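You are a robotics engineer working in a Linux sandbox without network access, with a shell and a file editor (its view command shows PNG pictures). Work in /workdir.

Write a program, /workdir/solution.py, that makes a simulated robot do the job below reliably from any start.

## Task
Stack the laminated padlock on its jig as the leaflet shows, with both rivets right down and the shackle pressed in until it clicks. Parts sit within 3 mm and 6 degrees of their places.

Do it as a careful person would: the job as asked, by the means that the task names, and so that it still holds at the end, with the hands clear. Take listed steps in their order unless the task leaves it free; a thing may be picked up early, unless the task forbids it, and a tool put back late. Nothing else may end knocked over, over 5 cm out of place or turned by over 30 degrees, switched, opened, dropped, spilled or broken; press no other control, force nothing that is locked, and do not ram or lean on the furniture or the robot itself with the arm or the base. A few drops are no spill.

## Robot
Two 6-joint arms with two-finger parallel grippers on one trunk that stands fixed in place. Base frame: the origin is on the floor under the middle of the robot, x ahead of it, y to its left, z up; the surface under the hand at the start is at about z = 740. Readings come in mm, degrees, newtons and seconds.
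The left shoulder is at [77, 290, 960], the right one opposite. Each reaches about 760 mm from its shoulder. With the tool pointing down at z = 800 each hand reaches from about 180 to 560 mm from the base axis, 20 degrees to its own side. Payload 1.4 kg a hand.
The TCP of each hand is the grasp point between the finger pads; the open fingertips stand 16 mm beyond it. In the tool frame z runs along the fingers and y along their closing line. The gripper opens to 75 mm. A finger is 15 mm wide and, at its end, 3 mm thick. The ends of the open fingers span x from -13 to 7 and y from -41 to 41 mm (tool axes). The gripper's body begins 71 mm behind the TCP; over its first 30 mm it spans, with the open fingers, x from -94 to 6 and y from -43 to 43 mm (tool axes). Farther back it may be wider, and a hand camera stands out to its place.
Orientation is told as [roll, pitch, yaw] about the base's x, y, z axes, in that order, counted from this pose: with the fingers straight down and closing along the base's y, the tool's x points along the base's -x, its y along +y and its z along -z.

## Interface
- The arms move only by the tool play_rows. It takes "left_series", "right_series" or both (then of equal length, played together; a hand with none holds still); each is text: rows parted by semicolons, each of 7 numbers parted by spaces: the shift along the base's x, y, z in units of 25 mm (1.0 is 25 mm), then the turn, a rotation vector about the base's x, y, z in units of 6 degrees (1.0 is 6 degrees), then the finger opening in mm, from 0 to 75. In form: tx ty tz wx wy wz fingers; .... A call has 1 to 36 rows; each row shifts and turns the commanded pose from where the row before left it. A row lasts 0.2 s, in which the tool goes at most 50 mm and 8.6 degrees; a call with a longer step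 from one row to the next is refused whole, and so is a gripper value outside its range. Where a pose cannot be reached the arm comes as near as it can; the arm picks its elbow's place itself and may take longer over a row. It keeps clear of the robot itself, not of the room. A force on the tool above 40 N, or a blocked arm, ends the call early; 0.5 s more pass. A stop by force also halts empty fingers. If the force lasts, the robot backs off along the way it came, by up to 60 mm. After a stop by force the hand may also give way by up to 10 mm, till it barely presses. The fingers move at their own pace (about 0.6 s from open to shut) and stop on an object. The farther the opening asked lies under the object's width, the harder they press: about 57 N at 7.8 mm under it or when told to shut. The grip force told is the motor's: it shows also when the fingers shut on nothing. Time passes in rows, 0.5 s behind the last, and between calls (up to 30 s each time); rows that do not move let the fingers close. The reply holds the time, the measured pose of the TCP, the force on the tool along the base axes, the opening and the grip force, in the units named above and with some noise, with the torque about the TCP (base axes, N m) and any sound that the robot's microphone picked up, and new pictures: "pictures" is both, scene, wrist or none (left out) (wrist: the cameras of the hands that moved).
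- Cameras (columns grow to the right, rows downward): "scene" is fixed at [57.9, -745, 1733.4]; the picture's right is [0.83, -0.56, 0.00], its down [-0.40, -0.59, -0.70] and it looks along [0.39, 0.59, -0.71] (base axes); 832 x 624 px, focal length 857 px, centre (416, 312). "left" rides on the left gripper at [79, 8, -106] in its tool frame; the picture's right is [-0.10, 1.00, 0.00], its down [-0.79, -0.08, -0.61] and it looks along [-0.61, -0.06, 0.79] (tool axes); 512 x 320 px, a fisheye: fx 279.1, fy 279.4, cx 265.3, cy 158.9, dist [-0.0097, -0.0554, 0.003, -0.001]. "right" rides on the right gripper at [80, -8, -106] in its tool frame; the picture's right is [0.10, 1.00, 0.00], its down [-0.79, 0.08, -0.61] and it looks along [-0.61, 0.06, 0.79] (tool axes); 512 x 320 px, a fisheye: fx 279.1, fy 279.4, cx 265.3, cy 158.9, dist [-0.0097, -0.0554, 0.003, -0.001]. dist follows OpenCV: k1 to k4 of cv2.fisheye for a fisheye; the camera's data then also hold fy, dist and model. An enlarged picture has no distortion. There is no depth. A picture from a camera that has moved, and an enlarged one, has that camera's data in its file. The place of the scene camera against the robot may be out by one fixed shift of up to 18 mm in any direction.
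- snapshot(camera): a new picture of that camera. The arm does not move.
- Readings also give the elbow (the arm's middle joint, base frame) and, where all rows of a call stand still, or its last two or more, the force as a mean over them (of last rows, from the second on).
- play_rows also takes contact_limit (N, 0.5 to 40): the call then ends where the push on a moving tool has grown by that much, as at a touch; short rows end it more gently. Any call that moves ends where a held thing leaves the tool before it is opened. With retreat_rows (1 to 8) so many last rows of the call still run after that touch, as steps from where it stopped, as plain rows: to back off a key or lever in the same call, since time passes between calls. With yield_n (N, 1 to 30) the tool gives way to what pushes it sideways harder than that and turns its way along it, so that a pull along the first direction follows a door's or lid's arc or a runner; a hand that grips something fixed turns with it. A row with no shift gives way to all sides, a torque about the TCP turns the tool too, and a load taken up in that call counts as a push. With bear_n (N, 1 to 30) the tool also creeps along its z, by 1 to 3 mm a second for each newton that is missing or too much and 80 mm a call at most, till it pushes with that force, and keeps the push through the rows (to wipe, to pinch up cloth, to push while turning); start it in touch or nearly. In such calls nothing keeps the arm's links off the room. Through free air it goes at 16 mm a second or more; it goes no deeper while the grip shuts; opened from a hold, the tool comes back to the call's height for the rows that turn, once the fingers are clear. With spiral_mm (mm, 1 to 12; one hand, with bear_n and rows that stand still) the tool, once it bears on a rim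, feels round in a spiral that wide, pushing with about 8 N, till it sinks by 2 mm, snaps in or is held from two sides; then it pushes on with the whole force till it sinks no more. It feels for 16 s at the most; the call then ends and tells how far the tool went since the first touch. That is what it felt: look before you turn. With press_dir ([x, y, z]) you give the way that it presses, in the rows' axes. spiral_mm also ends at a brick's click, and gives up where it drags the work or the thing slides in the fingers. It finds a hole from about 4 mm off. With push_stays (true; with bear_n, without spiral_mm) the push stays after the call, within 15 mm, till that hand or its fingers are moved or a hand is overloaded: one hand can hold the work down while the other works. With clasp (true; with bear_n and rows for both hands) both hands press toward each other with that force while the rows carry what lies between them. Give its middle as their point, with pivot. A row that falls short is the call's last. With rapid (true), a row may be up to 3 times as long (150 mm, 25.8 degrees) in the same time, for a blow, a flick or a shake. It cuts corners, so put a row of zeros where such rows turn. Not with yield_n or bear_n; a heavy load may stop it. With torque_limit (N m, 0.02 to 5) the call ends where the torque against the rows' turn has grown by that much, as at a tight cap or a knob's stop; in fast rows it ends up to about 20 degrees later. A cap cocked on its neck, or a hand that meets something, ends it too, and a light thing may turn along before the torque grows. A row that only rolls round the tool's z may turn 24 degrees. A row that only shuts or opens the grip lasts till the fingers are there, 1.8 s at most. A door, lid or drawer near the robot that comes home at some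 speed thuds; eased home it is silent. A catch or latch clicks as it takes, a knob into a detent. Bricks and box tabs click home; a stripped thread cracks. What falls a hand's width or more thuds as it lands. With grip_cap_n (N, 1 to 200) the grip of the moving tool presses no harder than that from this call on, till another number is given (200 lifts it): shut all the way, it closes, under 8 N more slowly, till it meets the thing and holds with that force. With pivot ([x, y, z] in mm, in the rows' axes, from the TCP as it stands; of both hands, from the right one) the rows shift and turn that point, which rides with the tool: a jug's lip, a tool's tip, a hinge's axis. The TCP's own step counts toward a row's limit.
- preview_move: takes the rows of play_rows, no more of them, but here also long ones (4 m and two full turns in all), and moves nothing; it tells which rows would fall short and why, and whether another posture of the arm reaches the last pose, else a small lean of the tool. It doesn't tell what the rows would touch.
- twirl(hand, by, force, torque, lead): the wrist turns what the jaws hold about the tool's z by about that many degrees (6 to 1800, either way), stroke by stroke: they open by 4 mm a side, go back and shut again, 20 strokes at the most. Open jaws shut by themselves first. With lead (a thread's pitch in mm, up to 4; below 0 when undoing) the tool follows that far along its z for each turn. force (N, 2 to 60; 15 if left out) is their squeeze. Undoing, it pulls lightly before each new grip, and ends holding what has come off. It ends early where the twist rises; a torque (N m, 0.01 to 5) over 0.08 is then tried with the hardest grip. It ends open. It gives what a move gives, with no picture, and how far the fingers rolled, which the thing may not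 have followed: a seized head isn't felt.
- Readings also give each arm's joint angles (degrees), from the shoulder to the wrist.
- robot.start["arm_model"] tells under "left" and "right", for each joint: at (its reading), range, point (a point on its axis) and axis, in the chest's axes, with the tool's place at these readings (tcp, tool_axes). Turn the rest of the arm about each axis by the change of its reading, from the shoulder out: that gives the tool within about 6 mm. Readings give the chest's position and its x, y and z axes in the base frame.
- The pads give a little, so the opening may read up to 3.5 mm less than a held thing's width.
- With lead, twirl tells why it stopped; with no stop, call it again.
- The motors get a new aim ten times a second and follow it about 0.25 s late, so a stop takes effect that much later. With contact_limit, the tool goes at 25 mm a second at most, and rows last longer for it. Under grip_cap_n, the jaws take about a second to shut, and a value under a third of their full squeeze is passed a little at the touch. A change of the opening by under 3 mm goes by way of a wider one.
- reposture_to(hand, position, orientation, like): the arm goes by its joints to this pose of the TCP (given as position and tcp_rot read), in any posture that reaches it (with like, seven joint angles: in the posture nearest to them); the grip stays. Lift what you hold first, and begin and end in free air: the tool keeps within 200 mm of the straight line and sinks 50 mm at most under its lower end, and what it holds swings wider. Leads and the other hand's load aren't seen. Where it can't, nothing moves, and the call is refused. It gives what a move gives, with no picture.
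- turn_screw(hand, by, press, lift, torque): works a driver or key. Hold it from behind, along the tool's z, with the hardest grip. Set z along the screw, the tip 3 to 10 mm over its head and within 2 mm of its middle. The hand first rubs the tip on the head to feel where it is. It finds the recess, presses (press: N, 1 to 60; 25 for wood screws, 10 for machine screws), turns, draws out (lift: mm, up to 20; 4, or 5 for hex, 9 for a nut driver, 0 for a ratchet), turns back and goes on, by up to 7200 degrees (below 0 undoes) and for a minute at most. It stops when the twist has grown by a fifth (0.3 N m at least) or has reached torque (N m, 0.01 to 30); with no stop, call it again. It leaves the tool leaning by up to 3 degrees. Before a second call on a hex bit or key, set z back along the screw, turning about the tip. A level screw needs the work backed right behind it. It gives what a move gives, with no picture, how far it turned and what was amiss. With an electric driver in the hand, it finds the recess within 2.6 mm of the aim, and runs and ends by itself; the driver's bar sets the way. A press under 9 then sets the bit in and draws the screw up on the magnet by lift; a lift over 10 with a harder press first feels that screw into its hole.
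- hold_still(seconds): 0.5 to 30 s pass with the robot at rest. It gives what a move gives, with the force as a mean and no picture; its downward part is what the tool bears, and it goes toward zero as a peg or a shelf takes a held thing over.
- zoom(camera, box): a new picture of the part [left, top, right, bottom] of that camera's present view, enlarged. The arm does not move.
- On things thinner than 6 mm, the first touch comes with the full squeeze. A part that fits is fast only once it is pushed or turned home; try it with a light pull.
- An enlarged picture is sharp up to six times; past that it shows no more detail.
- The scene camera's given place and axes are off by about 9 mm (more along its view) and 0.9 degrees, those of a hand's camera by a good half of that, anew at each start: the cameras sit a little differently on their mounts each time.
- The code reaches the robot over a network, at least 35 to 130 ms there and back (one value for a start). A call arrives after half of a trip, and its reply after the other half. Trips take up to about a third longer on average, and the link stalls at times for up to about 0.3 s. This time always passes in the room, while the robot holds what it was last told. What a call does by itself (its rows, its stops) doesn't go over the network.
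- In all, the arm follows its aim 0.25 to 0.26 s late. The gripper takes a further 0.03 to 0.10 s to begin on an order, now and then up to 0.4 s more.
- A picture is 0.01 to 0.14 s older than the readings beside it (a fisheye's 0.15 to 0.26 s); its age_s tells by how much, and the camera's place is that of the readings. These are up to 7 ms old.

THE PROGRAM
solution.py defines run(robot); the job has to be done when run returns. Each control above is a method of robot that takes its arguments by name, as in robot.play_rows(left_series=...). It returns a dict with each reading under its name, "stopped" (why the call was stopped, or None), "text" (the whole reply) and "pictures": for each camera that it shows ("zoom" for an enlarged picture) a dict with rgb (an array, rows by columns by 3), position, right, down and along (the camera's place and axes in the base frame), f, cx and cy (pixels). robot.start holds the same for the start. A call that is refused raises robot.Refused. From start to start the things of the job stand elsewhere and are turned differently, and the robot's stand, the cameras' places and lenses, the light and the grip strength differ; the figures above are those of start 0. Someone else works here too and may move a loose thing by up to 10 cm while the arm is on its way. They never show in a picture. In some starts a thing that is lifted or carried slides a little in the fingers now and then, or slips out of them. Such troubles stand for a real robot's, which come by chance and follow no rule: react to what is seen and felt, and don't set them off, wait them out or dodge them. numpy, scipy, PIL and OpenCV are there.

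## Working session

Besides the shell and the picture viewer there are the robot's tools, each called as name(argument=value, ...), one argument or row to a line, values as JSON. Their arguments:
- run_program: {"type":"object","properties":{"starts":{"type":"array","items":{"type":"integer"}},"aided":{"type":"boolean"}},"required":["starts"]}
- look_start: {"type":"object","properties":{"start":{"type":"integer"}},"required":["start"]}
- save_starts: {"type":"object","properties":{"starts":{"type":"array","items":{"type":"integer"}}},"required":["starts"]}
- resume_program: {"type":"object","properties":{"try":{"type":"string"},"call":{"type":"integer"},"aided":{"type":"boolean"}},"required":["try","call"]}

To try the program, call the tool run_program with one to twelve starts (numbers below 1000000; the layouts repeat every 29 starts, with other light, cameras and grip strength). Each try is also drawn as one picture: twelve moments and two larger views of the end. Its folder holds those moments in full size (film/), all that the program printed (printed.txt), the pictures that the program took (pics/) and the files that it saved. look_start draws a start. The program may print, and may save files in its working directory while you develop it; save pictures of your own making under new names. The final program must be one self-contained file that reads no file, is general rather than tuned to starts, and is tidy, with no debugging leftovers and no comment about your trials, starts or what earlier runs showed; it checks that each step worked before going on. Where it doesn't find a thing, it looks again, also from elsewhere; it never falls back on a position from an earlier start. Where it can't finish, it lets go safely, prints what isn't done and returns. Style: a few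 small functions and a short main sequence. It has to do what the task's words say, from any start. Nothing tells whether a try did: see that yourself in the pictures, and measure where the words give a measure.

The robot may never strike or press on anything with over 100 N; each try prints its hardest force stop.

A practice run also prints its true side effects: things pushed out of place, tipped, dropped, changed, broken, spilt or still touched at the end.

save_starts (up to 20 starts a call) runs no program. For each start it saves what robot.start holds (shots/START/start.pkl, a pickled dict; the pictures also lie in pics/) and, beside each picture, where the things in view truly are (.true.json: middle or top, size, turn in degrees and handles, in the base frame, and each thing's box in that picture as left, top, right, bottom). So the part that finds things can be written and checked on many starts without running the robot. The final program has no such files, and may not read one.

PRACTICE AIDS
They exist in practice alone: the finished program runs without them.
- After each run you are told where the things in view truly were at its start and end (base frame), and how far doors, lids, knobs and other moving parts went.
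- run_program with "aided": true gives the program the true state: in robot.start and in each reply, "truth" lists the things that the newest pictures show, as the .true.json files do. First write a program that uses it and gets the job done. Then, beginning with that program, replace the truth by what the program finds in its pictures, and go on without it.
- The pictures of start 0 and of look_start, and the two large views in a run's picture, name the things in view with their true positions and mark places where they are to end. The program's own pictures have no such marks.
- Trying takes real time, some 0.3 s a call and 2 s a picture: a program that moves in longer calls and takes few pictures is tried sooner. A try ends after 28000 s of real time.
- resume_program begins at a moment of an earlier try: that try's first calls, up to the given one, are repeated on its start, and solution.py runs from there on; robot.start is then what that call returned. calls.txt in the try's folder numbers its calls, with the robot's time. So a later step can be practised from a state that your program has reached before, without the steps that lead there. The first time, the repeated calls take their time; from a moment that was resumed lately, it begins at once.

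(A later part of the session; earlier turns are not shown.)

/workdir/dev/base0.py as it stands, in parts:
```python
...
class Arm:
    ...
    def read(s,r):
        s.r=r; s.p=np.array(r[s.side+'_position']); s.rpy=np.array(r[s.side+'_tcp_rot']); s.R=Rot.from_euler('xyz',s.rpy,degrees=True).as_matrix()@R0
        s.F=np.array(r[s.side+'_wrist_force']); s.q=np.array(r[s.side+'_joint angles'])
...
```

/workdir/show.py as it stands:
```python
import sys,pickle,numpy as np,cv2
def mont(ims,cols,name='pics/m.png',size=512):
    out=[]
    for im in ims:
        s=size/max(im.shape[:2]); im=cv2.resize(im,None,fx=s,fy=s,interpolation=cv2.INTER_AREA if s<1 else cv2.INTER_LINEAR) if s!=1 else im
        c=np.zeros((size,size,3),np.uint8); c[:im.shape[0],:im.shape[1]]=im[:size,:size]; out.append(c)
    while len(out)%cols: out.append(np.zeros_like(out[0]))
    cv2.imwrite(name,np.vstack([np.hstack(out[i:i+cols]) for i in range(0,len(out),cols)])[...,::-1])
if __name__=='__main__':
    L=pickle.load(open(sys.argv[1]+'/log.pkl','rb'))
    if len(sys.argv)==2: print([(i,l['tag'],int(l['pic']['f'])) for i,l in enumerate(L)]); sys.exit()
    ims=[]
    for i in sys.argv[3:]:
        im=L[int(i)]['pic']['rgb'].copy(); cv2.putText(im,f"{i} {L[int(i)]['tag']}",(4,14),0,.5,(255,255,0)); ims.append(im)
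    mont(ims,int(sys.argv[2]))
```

View /workdir/pics/m.png

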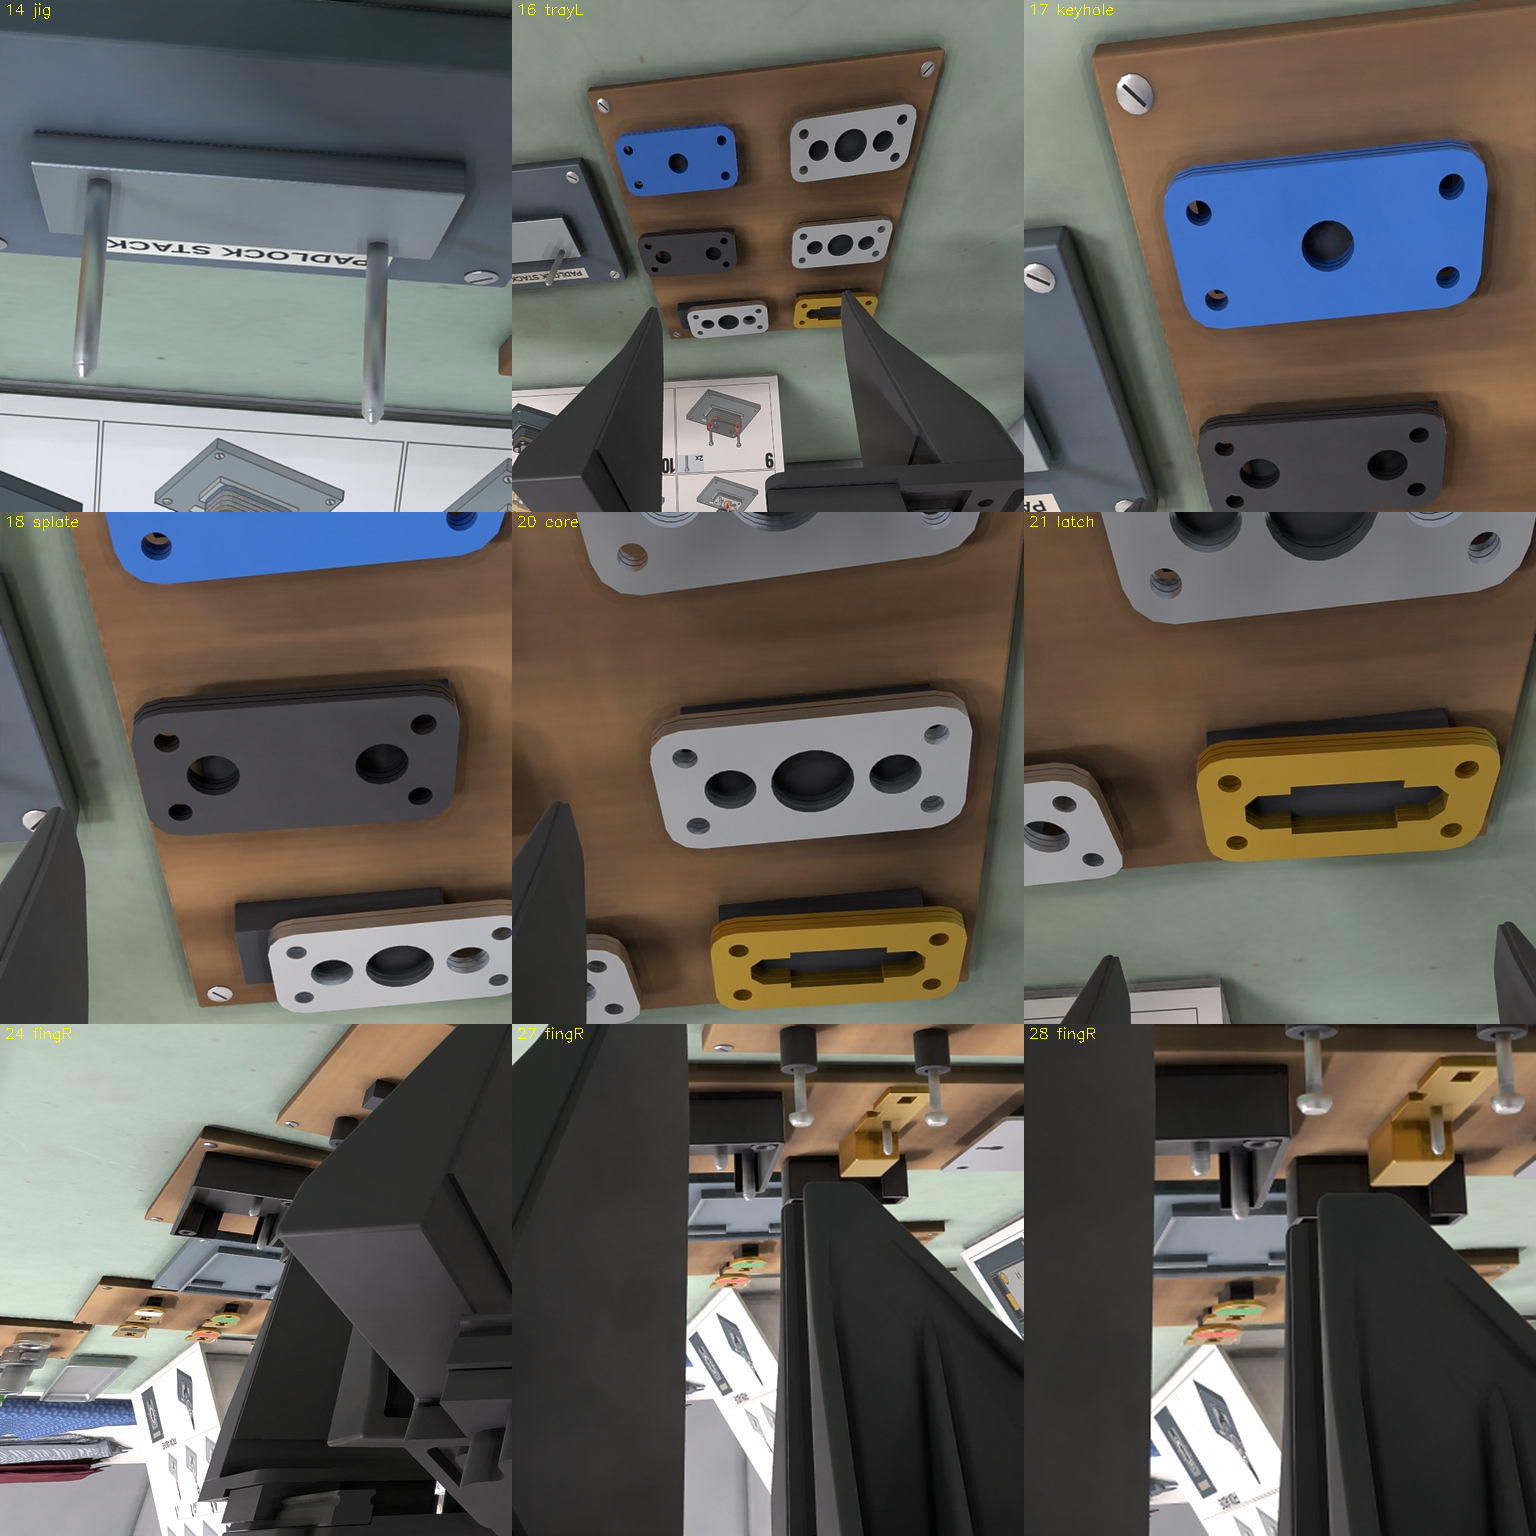

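```bash
cd /workdir; cat > meas.py <<'E'
import json,numpy as np
np.set_printoptions(precision=1,suppress=True)
def cam(f):
    c=json.load(open(f)); return c
def ray(c,u,v): return np.array(c['right'])*(u-c['cx'])/c['f']+np.array(c['down'])*(v-c['cy'])/c['f']+np.array(c['along'])
def bp(c,u,v,z):
    d=ray(c,u,v); p=np.array(c['position']); return p+d*(z-p[2])/d[2]
def height(c,base,u,v):
    d=ray(c,u,v); p=np.array(c['position']); t=(base-p)[:2]@d[:2]/(d[:2]@d[:2]); return p[2]+t*d[2]
P='runs/004_start1/pics/'
c=cam(P+'011_zoom.json')
for n,u,v in (('c',105,199),('c',502,112),('c',733,470),('c',300,577),('s',146,208),('s',483,133),('s',686,451),('s',321,541),('lab',481,200),('lab',522,192),('lab',646,385),('lab',604,394)): print(n,bp(c,u,v,750))
b=bp(c,300,577,750); print('thick',height(c,b,301,613))
b=bp(c,404,461,750); h=height(c,b,404,441); print('ped',b,h)
for n,u,v in (('p',274,211),('p',418,183),('p',549,407),('p',404,441),('pin',407,218),('pin',409,398)): print(n,bp(c,u,v,h))
print(height(c,bp(c,407,218,h),410,81),height(c,bp(c,409,398,h),414,257))
c=cam(P+'012_zoom.json')
for u,v in ((181,336),(247,323),(304,428),(234,443),(241,381),(448,313),(494,382),(643,250),(670,283),(698,315)): print('hole',bp(c,u,v,763))
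for u,v in ((166,546),(183,523),(610,72),(598,82),(822,384)): print('tray',bp(c,u,v,748))
c=cam(P+'013_zoom.json')
for u,v in ((37,210),(70,218),(602,66)): print('tray2',bp(c,u,v,748))
c=cam(P+'003_zoom.json')
for u,v in ((67,466),(83,471),(496,605),(517,618)): print('tray2',bp(c,u,v,748))
E
python3 meas.py
```

```text
c [445.7  -2.4 750. ]
c [530.5  -2.  750. ]
c [ 531.8 -113.   750. ]
c [ 447.2 -113.4  750. ]
s [452.5  -7.6 750. ]
s [524.3  -7.1 750. ]
s [ 525.7 -105.6  750. ]
s [ 453.8 -106.1  750. ]
lab [516.2 -26.5 750. ]
lab [524.9 -26.8 750. ]
lab [525.8 -86.7 750. ]
lab [517.3 -86.5 750. ]
thick 741.0518235531905
ped [475.3 -91.4 750. ] 754.973532639525
p [474.2 -22.1 755. ]
p [504.  -23.2 755. ]
p [503.9 -91.4 755. ]
p [475.2 -91.4 755. ]
pin [498.2 -32.5 755. ]
pin [480.2 -80.8 755. ]
789.0480415931603 789.2919129894266
hole [435.1  78.9 763. ]
hole [453.2  78.9 763. ]
hole [454.  31. 763.]
hole [435.4  30.7 763. ]
hole [444.5  55.1 763. ]
hole [505.1  66.1 763. ]
hole [506.3  33.7 763. ]
hole [565.2  76.7 763. ]
hole [566.2  60.  763. ]
hole [567.7  44.  763. ]
tray [412.6  14.8 748. ]
tray [419.1  22.1 748. ]
tray [599.5 186.9 748. ]
tray [594.  182.7 748. ]
tray [595.5  23.6 748. ]
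tray2 [ 431.7 -140.8  748. ]
tray2 [ 438.5 -145.9  748. ]
tray2 [ 586.7 -140.2  748. ]
tray2 [ 432.6 -140.2  748. ]
tray2 [ 438.7 -145.6  748. ]
tray2 [ 582.1 -276.6  748. ]
tray2 [ 587.  -285.5  748. ]
```

```bash
cd /workdir; cat > dev/p1_geom.py <<'E'
# ---------------------------------------------------------------- geometry

def pose(p=(0, 0, 0), R=None):
    T = np.eye(4)
    T[:3, 3] = p
    if R is not None:
        T[:3, :3] = R
    return T


def turn(axis, degrees):
    return Rot.from_euler(axis, degrees, degrees=True).as_matrix()


def apply(T, P):
    return np.asarray(P, float) @ T[:3, :3].T + T[:3, 3]


def unit(v):
    return v / (np.linalg.norm(v, axis=-1, keepdims=True) + 1e-12)


def nudge(T, step):
    """T shifted (mm) and turned (degrees) about its own axes."""
    return T @ pose(step[:3], Rot.from_rotvec(step[3:], degrees=True).as_matrix())


def between(A, B):
    """The step that nudges A onto B."""
    D = inv(A) @ B
    return np.r_[D[:3, 3], Rot.from_matrix(D[:3, :3]).as_rotvec(degrees=True)]


def yaw_of(T):
    return np.degrees(np.arctan2(-T[0, 1], T[1, 1]))


def tilt_of(T):
    return np.degrees(np.arccos(min(1, abs(T[2, 2]))))


def rectangle(hx, hy, corner=0., at=(0, 0)):
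    """Outline of a rectangle, anticlockwise, with rounded corners."""
    arc = np.radians([0, 30, 60, 90] if corner else [0])
    return np.vstack([np.c_[sx * (hx - corner) + corner * np.cos(arc + k * np.pi / 2),
                            sy * (hy - corner) + corner * np.sin(arc + k * np.pi / 2)]
                      for k, (sx, sy) in enumerate([(1, 1), (-1, 1), (-1, -1), (1, -1)])]) + at


def disc(r, at=(0, 0), n=12):
    a = np.arange(n) * 2 * np.pi / n
    return r * np.c_[np.cos(a), np.sin(a)] + at


def lifted(outline, z):
    return np.c_[outline, np.full(len(outline), float(z))]


class Solid:
    """A convex body, kept as its corners and its bounding planes."""

    def __init__(self, corners, planes=None):
        self.corners = np.asarray(corners, float)
        self.planes = np.unique(ConvexHull(corners).equations.round(6), axis=0) if planes is None else planes

    def at(self, T):
        return Solid(apply(T, self.corners), self.planes @ inv(T))

    def gap(self, P):
        return (P @ self.planes[:, :3].T + self.planes[:, 3]).max(1)

    def hides(self, eye, P, margin):
        """Which points lie behind the body, grown by margin, as seen from eye."""
        a = self.planes[:, :3] @ eye + self.planes[:, 3] - margin
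        b = (P - eye) @ self.planes[:, :3].T
        t = -a / np.where(np.abs(b) < 1e-9, 1e-9, b)
        enter, leave = np.where(b < 0, t, 0).max(1), np.where(b < 0, np.inf, t).min(1)
        clear = 1 - (2 * max(margin, 0) + 1) / np.linalg.norm(P - eye, axis=1)
        return (enter < leave) & (enter < clear)


def prism(outline, z0, z1):
    return Solid(np.vstack([lifted(outline, z0), lifted(outline, z1)]))


# Edge samples are rows of: point (3), direction (3), weight.

def lines(A, B, step=2., weight=1.):
    rows = [np.zeros((0, 7))]
    for a, b in zip(np.atleast_2d(A), np.atleast_2d(B)):
        n = int(np.linalg.norm(b - a) / step + .93) or 1
        P = a + (np.arange(n)[:, None] + .5) / n * (b - a)
        rows.append(np.c_[P, np.tile(unit(b - a), (n, 1)), np.full(n, weight)])
    return np.vstack(rows)


def loop(outline, z, step=2., weight=1.):
    P = lifted(outline, z)
    return lines(P, np.roll(P, -1, 0), step, weight)


def ring(r, at, z, n=16, weight=1.):
    u = disc(1, n=n)
    return np.c_[lifted(r * u + at, z), -u[:, 1], u[:, 0], np.zeros(n), np.full(n, weight)]


def facing(edges, eye):
    """Which samples of an anticlockwise level loop have their outer side toward eye."""
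    sight = eye - edges[:, :3]
    return edges[:, 4] * sight[:, 0] - edges[:, 3] * sight[:, 1] > 0


def rod(axis, r, eye, weight=1.):
    """Both contours of a round bar along a row of points."""
    along = unit(np.gradient(axis, axis=0))
    side = unit(np.cross(along, axis - eye)) * r
    return np.vstack([np.c_[axis + s * side, along, np.full(len(axis), weight)] for s in (1, -1)])


def upright(at, z0, z1, n):
    return np.linspace([*at, z0], [*at, z1], n)
E
cat > dev/p2_fit.py <<'E'
# ---------------------------------------------------------------- fitting shapes to pictures

class View:
    """An undistorted picture. T is the camera's pose, blockers are solids that stand in the way."""

    def __init__(self, picture):
        u, _, vt = np.linalg.svd(np.c_[picture['right'], picture['down'], picture['along']])
        self.read = self.T = pose(picture['position'], u @ vt)
        self.f, self.centre = picture['f'], np.array([picture['cx'], picture['cy']]) - .5
        self.rgb = np.asarray(picture['rgb'])[..., :3]
        self.size = np.array(self.rgb.shape[1::-1])
        self.image = cv2.GaussianBlur(np.log(self.rgb.astype(np.float32) + 25), (0, 0), .7)
        self.blockers = []

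    def pixels(self, P):
        C = apply(inv(self.T), P)
        return C[..., :2] / np.maximum(C[..., 2:], 1) * self.f + self.centre

    def rays(self, uv):
        uv = np.atleast_2d(uv)
        return np.c_[(uv - self.centre) / self.f, np.ones(len(uv))] @ self.T[:3, :3].T

    def on_level(self, uv, z):
        d = self.rays(uv)
        return self.T[:3, 3] + d * (z - self.T[2, 3]) / d[:, 2:]

    def sees(self, P):
        uv = self.pixels(P)
        ok = ((uv > 3) & (uv < self.size - 4)).all(1)
        for solid, margin in self.blockers:
            ok &= ~solid.hides(self.T[:3, 3], P, margin)
        return ok

    def sample(self, uv, image=None):
        uv = uv.astype(np.float32)
        return cv2.remap(self.image if image is None else image, uv[..., 0], uv[..., 1],
                         cv2.INTER_LINEAR, borderMode=cv2.BORDER_REPLICATE)

    def edges_of(self, shape, T):
        """The samples of a shape that this view can see."""
        edges = shape(apply(inv(T), self.T[:3, 3]))
        return edges[self.sees(apply(T, edges[:, :3]))]

    def project(self, edges, T):
        uv = self.pixels(apply(T, edges[:, :3]))
        along = unit(self.pixels(apply(T, edges[:, :3] + .1 * edges[:, 3:6])) - uv)
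        return uv, along[:, ::-1] * [1, -1]

    def match(self, uv, normal, spread):
        """For each sample, the offset along its normal to the likeliest edge, and that edge's strength."""
        offsets = np.arange(-int(2.5 * spread) - 3, int(2.5 * spread) + 4.)
        grid = uv[:, None] + offsets[:, None] * normal[:, None]
        side = normal[:, None, ::-1] * [1.3, -1.3]
        colour = (self.sample(grid - side) + self.sample(grid) + self.sample(grid + side)) / 3
        change = colour[:, 2:] - colour[:, :-2]
        tint = change - change.mean(2, keepdims=True)
        g = np.sqrt((change ** 2).mean(2) + 6 * (tint ** 2).mean(2))
        before, here, after = g[:, :-2], g[:, 1:-1], g[:, 2:]
        offsets = offsets[2:-2] + (after - before) / (2 * np.maximum(2 * here - before - after, 1e-6))
        strength = here ** 2 / (here ** 2 + .07 ** 2) * ((here >= before) & (here > after))
        best = (strength * here ** .3 * np.exp(-.5 * np.clip(offsets / spread, -9, 9) ** 2)).argmax(1)
        rows = np.arange(len(uv))
        return np.clip(offsets[rows, best], -99, 99), strength[rows, best]


def fit(views, shape, T, give, spreads=(4, 3, 2, 1.5, 1, 1), anchor=None):
    """Moves T till the shape's edges lie on edges of the pictures; gives the pose and a score of 0 to 1.

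    give is how far each of its shifts (mm) and turns (degrees) may be from the anchor pose."""
    anchor = T if anchor is None else anchor
    stiff = 1 / np.maximum(np.asarray(give, float), 1e-3) ** 2
    for spread in spreads:
        J, d, w = [], [], []
        for view in views:
            edges = view.edges_of(shape, T)
            if len(edges) < 4:
                continue
            uv, normal = view.project(edges, T)
            offset, strength = view.match(uv, normal, spread)
            M = inv(view.T) @ T
            C = apply(M, edges[:, :3])
            push = np.c_[normal, -(normal * C[:, :2]).sum(1) / C[:, 2]] * view.f / C[:, 2:] @ M[:3, :3]
            J.append(np.c_[push, np.radians(np.cross(edges[:, :3], push))])
            d.append(offset)
            w.append(strength * edges[:, 6])
        if not J:
            return T, 0.
        J, d, w = np.vstack(J), np.concatenate(d), np.concatenate(w)
        step, away = np.zeros(6), between(anchor, T)
        for scale in np.array([1.5, 1, .7, .5, .5]) * spread:
            trust = w / (1 + ((d - J @ step) / scale) ** 2) ** 2 / (1 + .5 * spread ** 2)
            step = np.linalg.solve(J.T * trust @ J + np.diag(stiff), J.T @ (trust * d) - stiff * away)
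        T = nudge(T, step)
    return T, score(views, shape, T)


def score(views, shape, T):
    """The share of the shape's visible edges that lie on edges of the pictures."""
    found, total = 0, 8
    for view in views:
        edges = view.edges_of(shape, T)
        if len(edges):
            offset, strength = view.match(*view.project(edges, T), 1.)
            found += edges[:, 6] @ (strength * np.exp(-.5 * (offset / .9) ** 2))
            total += edges[:, 6].sum()
    return found / total
E
cat > dev/p0_head.py <<'E'
import itertools

import cv2
import numpy as np
from numpy.linalg import inv, norm
from scipy.spatial import ConvexHull
from scipy.spatial.transform import Rotation as Rot

E
cat > calib.py <<'E'
import pickle,sys
for f in ('p0_head','p1_geom','p2_fit'): exec(open(f'dev/{f}.py').read())
from show import mont
from scipy.optimize import least_squares
np.set_printoptions(precision=2,suppress=True,linewidth=200)
def draw(v,items,txt=''):
    im=np.ascontiguousarray(v.rgb.copy())
    for shape,T in items:
        e=v.edges_of(shape,T)
        if not len(e): continue
        uv,n=v.project(e,T); o,s=v.match(uv,n,1.)
        for p,oo,ss in zip(uv,o,s):
            q=np.round(p).astype(int); im[q[1]:q[1]+1,q[0]-1:q[0]+2]=im[q[1]-1:q[1]+2,q[0]:q[0]+1]=(0,255,0) if ss*np.exp(-.5*(oo/.9)**2)>.3 else (255,0,0)
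    cv2.putText(im,txt,(4,14),0,.5,(255,255,0)); return im
def multistart(views,shape,T,give,rng,n,size):
    best=None
    for k in range(n):
        T1,s=fit(views,shape,nudge(T,rng.normal(size=6)*size*(k>0)),give,(16,12,8,6,4,3,2,1.5,1,1),anchor=T)
        if best is None or s>best[1]: best=(T1,s)
    return best
def bundle(items,P,free,rounds=(3,2,1.5,1,1)):
    """items: [view, maker(P)->shape, T, posefree]"""
    for sp in rounds:
        obs=[]
        for v,mk,T,pf in items:
            eye=apply(inv(T),v.T[:3,3]); e=mk(P)(eye); ok=v.sees(apply(T,e[:,:3])); uv,n=v.project(e[ok],T); o,s=v.match(uv,n,sp)
            obs.append((eye,ok,uv+o[:,None]*n,n,np.sqrt(s*e[ok,6])))
        def f(x):
            Q=dict(P); Q.update({k:P[k]+x[i] for i,k in enumerate(free)}); r=[x[:len(free)]*.3]
            for j,((v,mk,T,pf),(eye,ok,uv,n,w)) in enumerate(zip(items,obs)):
                e=mk(Q)(eye); T1=nudge(T,x[len(free)+6*j:][:6]*pf)
                if len(e)!=len(ok): e=mk(P)(eye)
                r.append(w*((v.pixels(apply(T1,e[ok,:3]))-uv)*n).sum(1))
            return np.concatenate(r+[x[len(free):]*1e-2])
        x=np.zeros(len(free)+6*len(items))
        for it in range(2):
            r0=f(x); J=np.array([(f(x+1e-3*np.eye(len(x))[i])-r0)/1e-3 for i in range(len(x))]).T; d=np.zeros(len(x))
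            for k in range(8):
                w=1/(1+((r0+J@d)/(sp*.5))**2)**2; w[:len(free)]=1; d=-np.linalg.solve(J.T*w@J,J.T@(w*r0))
            x+=d
        P.update({k:P[k]+x[i] for i,k in enumerate(free)})
        for j,it in enumerate(items): it[2]=nudge(it[2],x[len(free)+6*j:][:6]*it[3])
    print({k:round(float(P[k]),2) for k in free})
E
cat > c1.py <<'E'
exec(open('calib.py').read())
L=pickle.load(open('runs/008_start2/log.pkl','rb')); rng=np.random.default_rng(0)
def slab(hx,hy,z0,z1,eye,step=3):
    e=loop(rectangle(hx,hy),z1,step); b=loop(rectangle(hx,hy),z0,step); return [e,b[facing(b,eye)]]
P=dict(hx=42,hy=55,th=10,sx=36,sy=49,sr=3.5,sz=.5,px=14.5,py=34,ph=5,qx=9,qy=24,qr=2,lx=31,lw=4.5,ly=30,bx=42,by=55)
def jig(P):
    def shape(eye):
        b=loop(rectangle(P['bx'],P['by']),-P['th'],3)
        e=[loop(rectangle(P['hx'],P['hy']),0,3),b[facing(b,eye)]]+slab(P['px'],P['py'],0,P['ph'],eye,2.2)+[ring(P['sr'],c,P['sz'],10) for c in rectangle(P['sx'],P['sy'])]
        e+=[rod(upright((s*P['qx'],s*P['qy']),10,34,12),P['qr'],eye) for s in (1,-1)]+[loop(rectangle(P['lw'],P['ly'],at=(P['lx'],0)),0,2.3)]
        return np.vstack(e)
    return shape
items=[]
for i in (10,11,12,13,14,23):
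    v=View(L[i]['pic']); T,s=multistart([v],jig(P),pose([507,-42,750]),[20]*3+[5]*3,rng,40,[8,8,4,1,1,1]); print(i,s,between(pose(),T)); items.append([v,jig,T,1])
import json
pic=json.load(open('runs/004_start1/pics/011_zoom.json')); pic['rgb']=cv2.imread('runs/004_start1/pics/011_zoom.png')[...,::-1]
v=View(pic); T,s=multistart([v],jig(P),pose([489,-57,750]),[20]*3+[1]*3,rng,5,[1,1,1,0,0,0]); print(s,between(pose(),T)); items.append([v,jig,T,1])
bundle(items,P,[k for k in P if k!='sy'])
for v,mk,T,_ in items: print(score([v],mk(P),T),between(pose(),T))
mont([draw(v,[(mk(P),T)]) for v,mk,T,_ in items[:6]],3)
E
time python3 c1.py
```

```text
10 0.646188321384938 [500.64 -53.01 751.98  -1.22   0.36   1.17]
11 0.630121990697332 [503.39 -49.08 752.79  -0.96   0.36   1.31]
12 0.604485228840015 [505.42 -50.32 751.19  -0.98   0.39   1.12]
13 0.5808985196054505 [505.06 -47.74 749.25  -1.09   0.43   0.51]
14 0.4667012577563062 [502.44 -47.96 750.3   -1.55   0.74  -0.27]
23 0.48073514994729005 [506.56 -38.14 751.28  -0.7    1.41  -0.71]
0.4562940749873358 [485.02 -67.67 760.05  -0.68  -0.11   0.49]
{'hx': 42.0, 'hy': 55.0, 'th': 10.0, 'sx': 36.0, 'sr': 3.5, 'sz': 0.5, 'px': 14.5, 'py': 34.0, 'ph': 5.0, 'qx': 9.0, 'qy': 24.0, 'qr': 2.0, 'lx': 31.0, 'lw': 4.5, 'ly': 30.0, 'bx': 42.0, 'by': 55.0}
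0.6123550592888451 [500.24 -53.01 751.94  -1.19   1.44   1.39]
0.6059425803767533 [502.95 -49.1  752.81  -1.02   1.4    1.36]
0.5632684517720542 [505.08 -50.33 751.07  -1.03   1.37   1.2 ]
0.49559798345955536 [503.85 -47.7  749.24  -1.21   0.9    0.41]
0.4331682827158153 [505.1  -47.92 749.1   -1.48   0.41   0.31]
0.4438465387291966 [507.04 -39.5  749.9   -0.94   2.2   -0.93]
0.4113953362918368 [486.56 -62.86 755.37  -0.18   0.16   0.53]
real	0m29.585s
user	0m30.048s
sys	0m0.193s
```

View /workdir/pics/m.png

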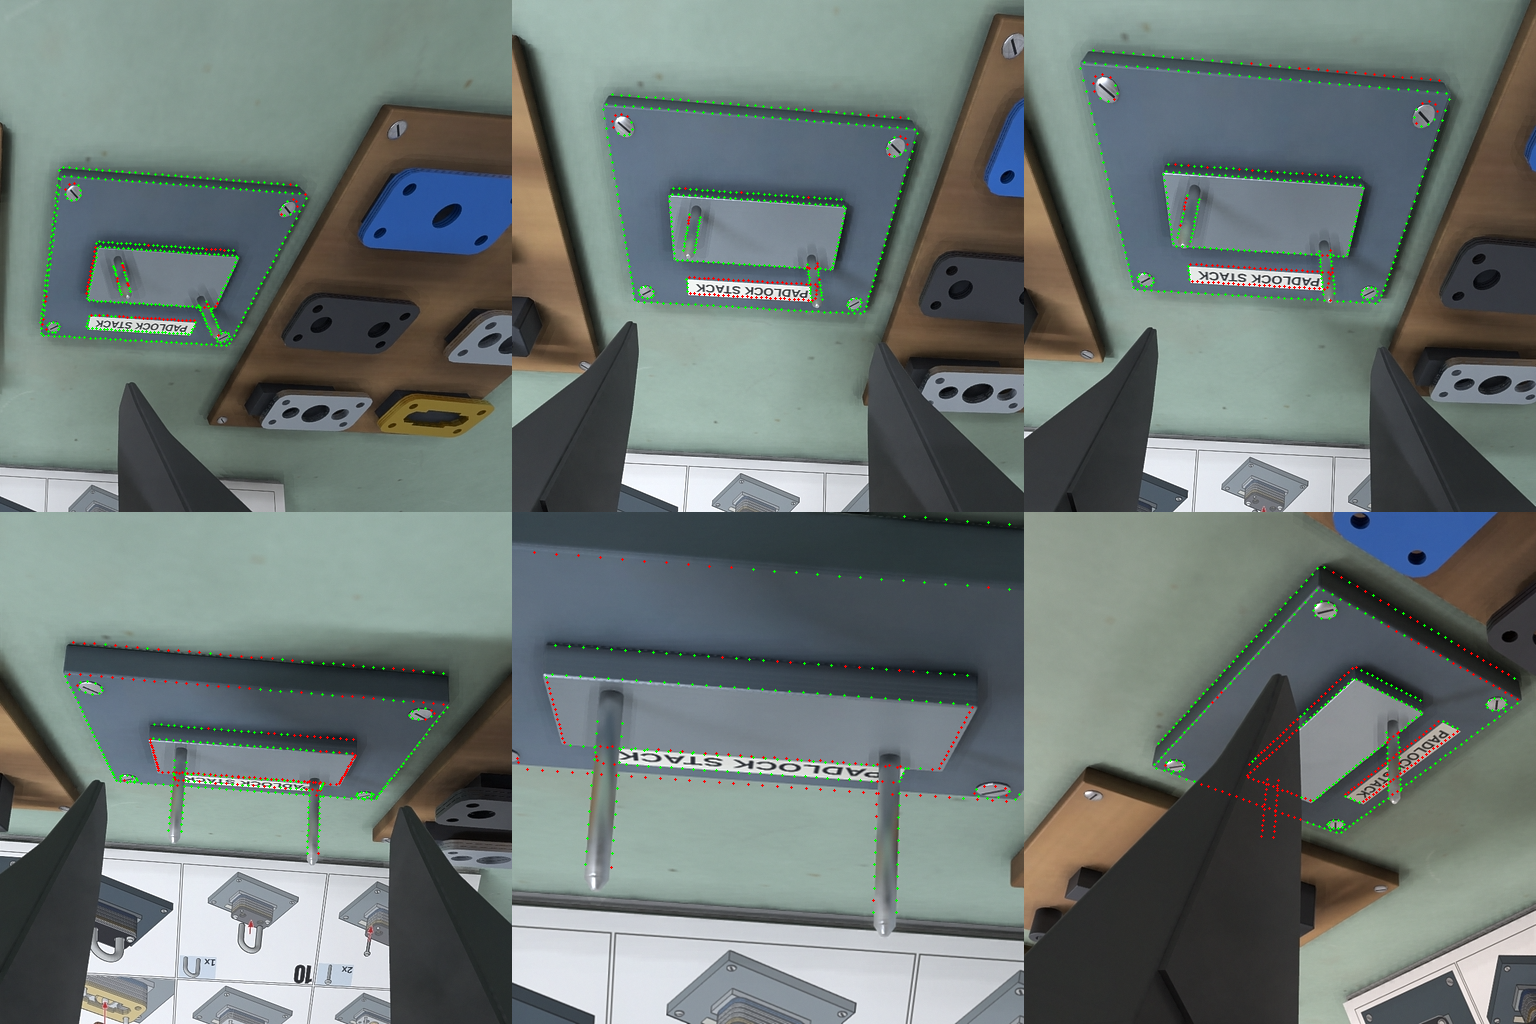

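```bash
cd /workdir; grep -n "def bundle" -A26 calib.py | sed -n 1,5p; python3 - <<'E'
exec(open('/workdir/calib.py').read())
print(rectangle(42.001,55), lines(np.array([0,0,0.]),np.array([4,0,0.])), rectangle(36,49))
E
sed -i 's/^            x+=d$/            x+=d; DBG and print(x[:len(free)],np.abs(J[len(free):,:len(free)]).sum(0))/; s/^def draw/DBG=0\ndef draw/' calib.py; sed -i 's/rng,40,/rng,6,/; s/^bundle/DBG=1;bundle/' c1.py; python3 c1.py | head -14
```

```text
21:def bundle(items,P,free,rounds=(3,2,1.5,1,1)):
22-    """items: [view, maker(P)->shape, T, posefree]"""
23-    for sp in rounds:
24-        obs=[]
25-        for v,mk,T,pf in items:
[[ 42.  55.]
 [-42.  55.]
 [-42. -55.]
 [ 42. -55.]] [[1. 0. 0. 1. 0. 0. 1.]
 [3. 0. 0. 1. 0. 0. 1.]] [[ 36.  49.]
 [-36.  49.]
 [-36. -49.]
 [ 36. -49.]]
10 0.5908598914874571 [499.66 -53.02 753.68   0.61   1.39   1.89]
11 0.630107626061627 [503.39 -49.08 752.79  -0.96   0.36   1.31]
12 0.6044520879202049 [505.42 -50.32 751.19  -0.98   0.39   1.12]
13 0.41012656469078196 [487.06 -45.25 757.25  -0.19   2.24   1.8 ]
14 0.39376926605612905 [504.52 -43.93 749.28  -1.25   0.53   0.48]
23 0.4805301293592179 [506.56 -38.14 751.28  -0.7    1.41  -0.71]
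0.45624094611657845 [485.02 -67.67 760.05  -0.68  -0.11   0.49]
[ 0.11  0.36 -0.56 -0.43 -0.19  0.08 -0.05  0.44  0.32  0.15  0.05 -0.08  0.94 -0.11 -0.08  0.01  0.72] [1119.39  743.87  486.02  394.85  610.9   391.71 1474.36  538.36 1165.09  398.5   689.17  878.58  773.98  773.98  124.01  690.04  220.78]
[ 0. -0.  0.  0. -0.  0.  0. -0. -0. -0.  0.  0. -0. -0. -0.  0. -0.] [0. 0. 0. 0. 0. 0. 0. 0. 0. 0. 0. 0. 0. 0. 0. 0. 0.]
[ 0.16  0.3  -0.42 -0.39 -0.17  0.06 -0.03  0.47  0.31  0.14  0.07 -0.08  0.95 -0.1  -0.11 -0.01  0.6 ] [1115.53  691.61  484.52  392.5   606.17  387.71 1460.87  527.88 1163.57  395.98  684.12  871.69  766.94  766.94  122.29  685.6   219.39]
[ 0.  0.  0. -0. -0.  0.  0. -0. -0.  0.  0.  0. -0. -0. -0.  0. -0.] [0. 0. 0. 0. 0. 0. 0. 0. 0. 0. 0. 0. 0. 0. 0. 0. 0.]
[ 0.19  0.23 -0.07 -0.4  -0.16 -0.03 -0.02  0.48  0.24  0.15  0.07 -0.07  0.91 -0.1  -0.01 -0.11  0.28] [1104.3   672.14  462.74  388.6   597.18  382.83 1443.77  504.75 1146.6   394.95  681.2   868.07  760.05  760.05  118.37  670.51  213.96]
[ 0.  0. -0. -0. -0.  0.  0.  0. -0.  0.  0. -0. -0.  0.  0. -0. -0.] [0. 0. 0. 0. 0. 0. 0. 0. 0. 0. 0. 0. 0. 0. 0. 0. 0.]
[-0.05  0.16  0.05 -0.41 -0.15 -0.1  -0.04  0.45  0.2   0.12  0.04 -0.07  0.82 -0.13 -0.05 -0.13  0.16] [1064.05  662.83  457.27  385.68  590.86  376.43 1436.2   460.17 1098.31  389.09  647.54  833.26  642.74  642.74  116.01  670.07  205.79]
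```

```bash
cd /workdir; python3 - <<'E'
s=open('calib.py').read()
i=s.index('def bundle')
s=s[:i]+'''def bundle(items,P,free,rounds=(3,2,1.5,1,1,1)):
    nf=len(free); N=nf+6*len(items)
    for sp in rounds:
        Js=[np.eye(N)*np.r_[[.5]*nf,[1e-2]*(N-nf)]]; rs=[np.zeros(N)]
        for j,(v,mk,T,pf) in enumerate(items):
            eye=apply(inv(T),v.T[:3,3]); e=mk(P)(eye); ok=v.sees(apply(T,e[:,:3])); uv,n=v.project(e[ok],T); o,s=v.match(uv,n,sp); w=np.sqrt(s*e[ok,6])
            J=np.zeros((len(uv),N))
            for i,k in enumerate(free):
                e2=mk({**P,k:P[k]+1e-4})(eye)
                if len(e2)==len(e): J[:,i]=((v.pixels(apply(T,e2[ok,:3]))-uv)*n).sum(1)/1e-4
            for i in range(6): J[:,nf+6*j+i]=((v.pixels(apply(nudge(T,np.eye(6)[i]*1e-4*pf),e[ok,:3]))-uv)*n).sum(1)/1e-4
            Js.append(J*w[:,None]); rs.append(-o*w)
        J=np.vstack(Js); r0=np.concatenate(rs); d=np.zeros(N)
        for k in range(8):
            w=1/(1+((r0+J@d)/(sp*.7))**2)**2; w[:N]=1; d=-np.linalg.solve(J.T*w@J,J.T@(w*r0))
        P.update({k:P[k]+d[i] for i,k in enumerate(free)})
        for j,it in enumerate(items): it[2]=nudge(it[2],d[nf+6*j:][:6]*it[3])
    print({k:round(float(P[k]),2) for k in free})
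'''
open('calib.py','w').write(s)
E
sed -i 's/rng,6,/rng,16,/; s/lx=31,/lx=32,/; s/px=14.5,py=34,ph=5/px=14.5,py=34.5,ph=5.3/;s/for i in (10,11,12,13,14,23)/for i in (10,11,12,13,14,23)/' c1.py; python3 c1.py
```

```text
10 0.7135194949585758 [500.43 -52.79 751.53  -1.13   1.49   1.39]
11 0.7595787082524845 [503.14 -49.09 752.5   -0.98   1.42   1.34]
12 0.739306530786787 [505.22 -50.32 750.88  -1.06   1.37   1.14]
13 0.6662494031245033 [504.44 -47.75 749.2   -1.14   0.78   0.4 ]
14 0.4483961208112781 [491.2  -45.97 754.81  -0.78   2.09   1.51]
23 0.5434371267875246 [506.9  -39.26 750.25  -0.82   2.07  -0.86]
0.5737265113602696 [486.59 -62.86 755.42  -0.16   0.53   0.75]
{'hx': 42.07, 'hy': 55.44, 'th': 8.84, 'sx': 35.54, 'sr': 3.36, 'sz': 0.87, 'px': 14.4, 'py': 34.57, 'ph': 5.84, 'qx': 9.17, 'qy': 24.02, 'qr': 1.9, 'lx': 32.12, 'lw': 4.41, 'ly': 30.04, 'bx': 42.14, 'by': 55.7}
0.7955538333008907 [501.1  -52.27 749.9   -1.03   0.77   1.35]
0.8444104286475846 [503.64 -49.08 751.21  -1.01   0.66   1.34]
0.8189209842012471 [505.61 -50.33 749.82  -1.1    0.7    1.13]
0.7227424334409229 [504.6  -47.74 748.55  -1.17   0.31   0.46]
0.35610988541890776 [495.43 -46.3  752.47  -0.4    1.22   2.48]
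0.6160472927784286 [506.47 -38.71 750.43  -0.62   1.88  -0.63]
0.6706119709981079 [486.02 -64.13 756.24  -0.33   0.27   0.66]
```

```bash
cd /workdir; sed -i 's/^P=dict(.*/P=dict(hx=42,hy=55.5,th=9,sx=35.5,sy=49,sr=3.36,sz=.8,px=14.4,py=34.5,ph=6,qx=9.1,qy=24,qr=1.9,lx=32.1,lw=4.4,ly=30,bx=42,by=55.5)/; s/pose(\[507,-42,750\])/(pose([505,-47,750]) if i!=14 else items[-1][2])/' c1.py; python3 c1.py
cat > c2.py <<'E'
exec(open('calib.py').read())
import json
L=pickle.load(open('runs/008_start2/log.pkl','rb')); rng=np.random.default_rng(0)
P=dict(hx=16.5,hy=32,c=7,qx=9.2,qy=24,qr=2.4,kr=5,cr=8.8,ly=16.3,lr=5.4,sr=5.4,th=5,wx=7.8,wy=12.5,ex=5.4,ey=21.5)
def mk(kind):
  def m(P):
    def shape(eye):
        o=rectangle(P['hx'],P['hy'],P['c']); b=loop(o,-P['th'],2.1)
        e=[loop(o,0,2.1),b[facing(b,eye)]]+[ring(P['qr'],c,0,12) for c in rectangle(P['qx'],P['qy'])]
        if kind=='keyhole': e+=[ring(P['kr'],(0,0),0,20)]
        if kind=='core': e+=[ring(P['cr'],(0,0),0,30)]+[ring(P['lr'],(0,s*P['ly']),0,20) for s in (1,-1)]
        if kind=='splate': e+=[ring(P['sr'],(0,s*P['ly']),0,20) for s in (1,-1)]
        if kind=='latch': e+=[lines(np.array([s*P['wx'],-12,0]),np.array([s*P['wx'],12,0])) for s in (1,-1)]+[lines(np.array([s*6,t*P['wy'],0]),np.array([s*7.5,t*P['wy'],0]),.5) for s in (1,-1) for t in (1,-1)]+[lines(np.array([s*P['ex'],t*13,0]),np.array([s*P['ex'],t*17,0]),1) for s in (1,-1) for t in (1,-1)]+[lines(np.array([-1.5,t*P['ey'],0]),np.array([1.5,t*P['ey'],0]),1) for t in (1,-1)]
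        return np.vstack(e)
    return shape
  return m
items=[]
for i,kind,p in ((17,'keyhole',(462,70)),(18,'splate',(523,64)),(19,'core',(462,163)),(20,'core',(526,166)),(21,'latch',(591,169)),(22,'splate',(523,64))):
    v=View(L[i]['pic']); T,s=multistart([v],mk(kind)(P),pose([p[0]+5,p[1]+7,763]),[20]*3+[5]*3,rng,30,[4,4,2,1,1,1]); print(i,s,between(pose(),T)); items.append([v,mk(kind),T,1])
pic=json.load(open('runs/004_start1/pics/012_zoom.json')); pic['rgb']=cv2.imread('runs/004_start1/pics/012_zoom.png')[...,::-1]
for kind,p in (('keyhole',(444.5,55)),('core',(566,60)),('splate',(505.5,50))):
    v=View(pic); T,s=multistart([v],mk(kind)(P),pose([*p,763]),[20]*3+[1]*3,rng,5,[1,1,1,0,0,2]); print(s,between(pose(),T)); items.append([v,mk(kind),T,1])
bundle(items,P,[k for k in P if k!='qy'])
for v,m,T,_ in items: print(score([v],m(P),T),between(pose(),T))
mont([draw(v,[(m(P),T)]) for v,m,T,_ in items[:6]],3)
E
python3 c2.py
```

```text
10 0.7888873342648709 [501.   -52.37 750.02  -1.06   0.69   1.33]
11 0.8405471045118937 [503.61 -49.08 751.17  -0.98   0.49   1.35]
12 0.8131609919417625 [505.56 -50.33 749.8   -1.09   0.54   1.12]
13 0.6912471202871889 [504.75 -47.75 748.41  -1.13   0.26   0.6 ]
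14 0.584647879286858 [504.4  -47.85 748.45  -1.28   0.25   0.28]
23 0.6048889384295997 [506.43 -38.67 750.43  -0.64   1.75  -0.65]
0.6760106898907907 [485.78 -64.73 756.73  -0.36   0.23   0.61]
{'hx': 42.07, 'hy': 55.48, 'th': 8.78, 'sx': 35.54, 'sr': 3.37, 'sz': 0.9, 'px': 14.42, 'py': 34.56, 'ph': 5.96, 'qx': 9.17, 'qy': 24.01, 'qr': 1.9, 'lx': 32.16, 'lw': 4.41, 'ly': 30.1, 'bx': 42.15, 'by': 55.69}
0.7945495144202311 [501.14 -52.26 749.78  -1.01   0.74   1.36]
0.8432146438001006 [503.67 -49.08 751.11  -1.     0.63   1.35]
0.8172909381929182 [505.63 -50.33 749.72  -1.09   0.66   1.13]
0.7177977069774851 [504.73 -47.76 748.42  -1.17   0.27   0.53]
0.576259299429924 [504.52 -47.85 748.42  -1.29   0.27   0.3 ]
0.6140294144085305 [506.54 -38.84 750.25  -0.67   1.85  -0.66]
0.6763311640564298 [486.09 -63.95 756.    -0.3    0.25   0.66]
17 0.6564513847649801 [466.59  78.27 758.08  -0.64   1.83  -0.51]
18 0.6009871163347654 [527.62  71.82 755.6   -0.76   2.12  -2.03]
19 0.5878704627402278 [467.88 172.51 757.73  -0.9    1.85   1.98]
20 0.6180009871823866 [531.54 174.59 755.57  -0.97   1.82  -0.33]
21 0.6839561248093411 [599.24 179.7  756.02  -0.6    1.78  -3.48]
22 0.5851366314018586 [530.68  72.42 757.96  -0.48   1.89  -2.22]
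0.7215393644691052 [448.73  69.92 751.21  -0.63   0.12   0.48]
0.6374438792543768 [573.47  76.31 750.47  -0.66   0.24   3.96]
0.6352790856981422 [513.14  69.9  747.09  -0.5    0.02   1.65]
{'hx': 15.86, 'hy': 30.76, 'c': 6.77, 'qx': 9.11, 'qr': 2.34, 'kr': 5.13, 'cr': 8.12, 'ly': 16.32, 'lr': 5.07, 'sr': 5.08, 'th': 4.81, 'wx': 7.21, 'wy': 11.62, 'ex': 5.1, 'ey': 21.41}
0.9100598129763202 [463.74  78.34 764.27  -0.57   1.88  -0.48]
0.8841965517134248 [522.36  72.14 761.93  -0.72   2.1   -2.01]
0.9179122231086061 [465.36 172.56 763.5   -0.99   1.8    1.94]
0.9342507652025626 [526.56 174.54 761.4   -1.     1.8   -0.33]
0.929403855737355 [594.29 179.42 760.7   -0.64   1.7   -3.5 ]
0.8795697820571826 [527.34  72.73 762.56  -0.45   1.89  -2.21]
0.9021530885139627 [441.16  42.56 772.66  -0.65   0.1    0.49]
0.9009996598025161 [562.48  51.71 769.56  -0.43   0.07   4.37]
0.8679069249281671 [503.37  43.3  768.1   -0.4   -0.     1.8 ]
```

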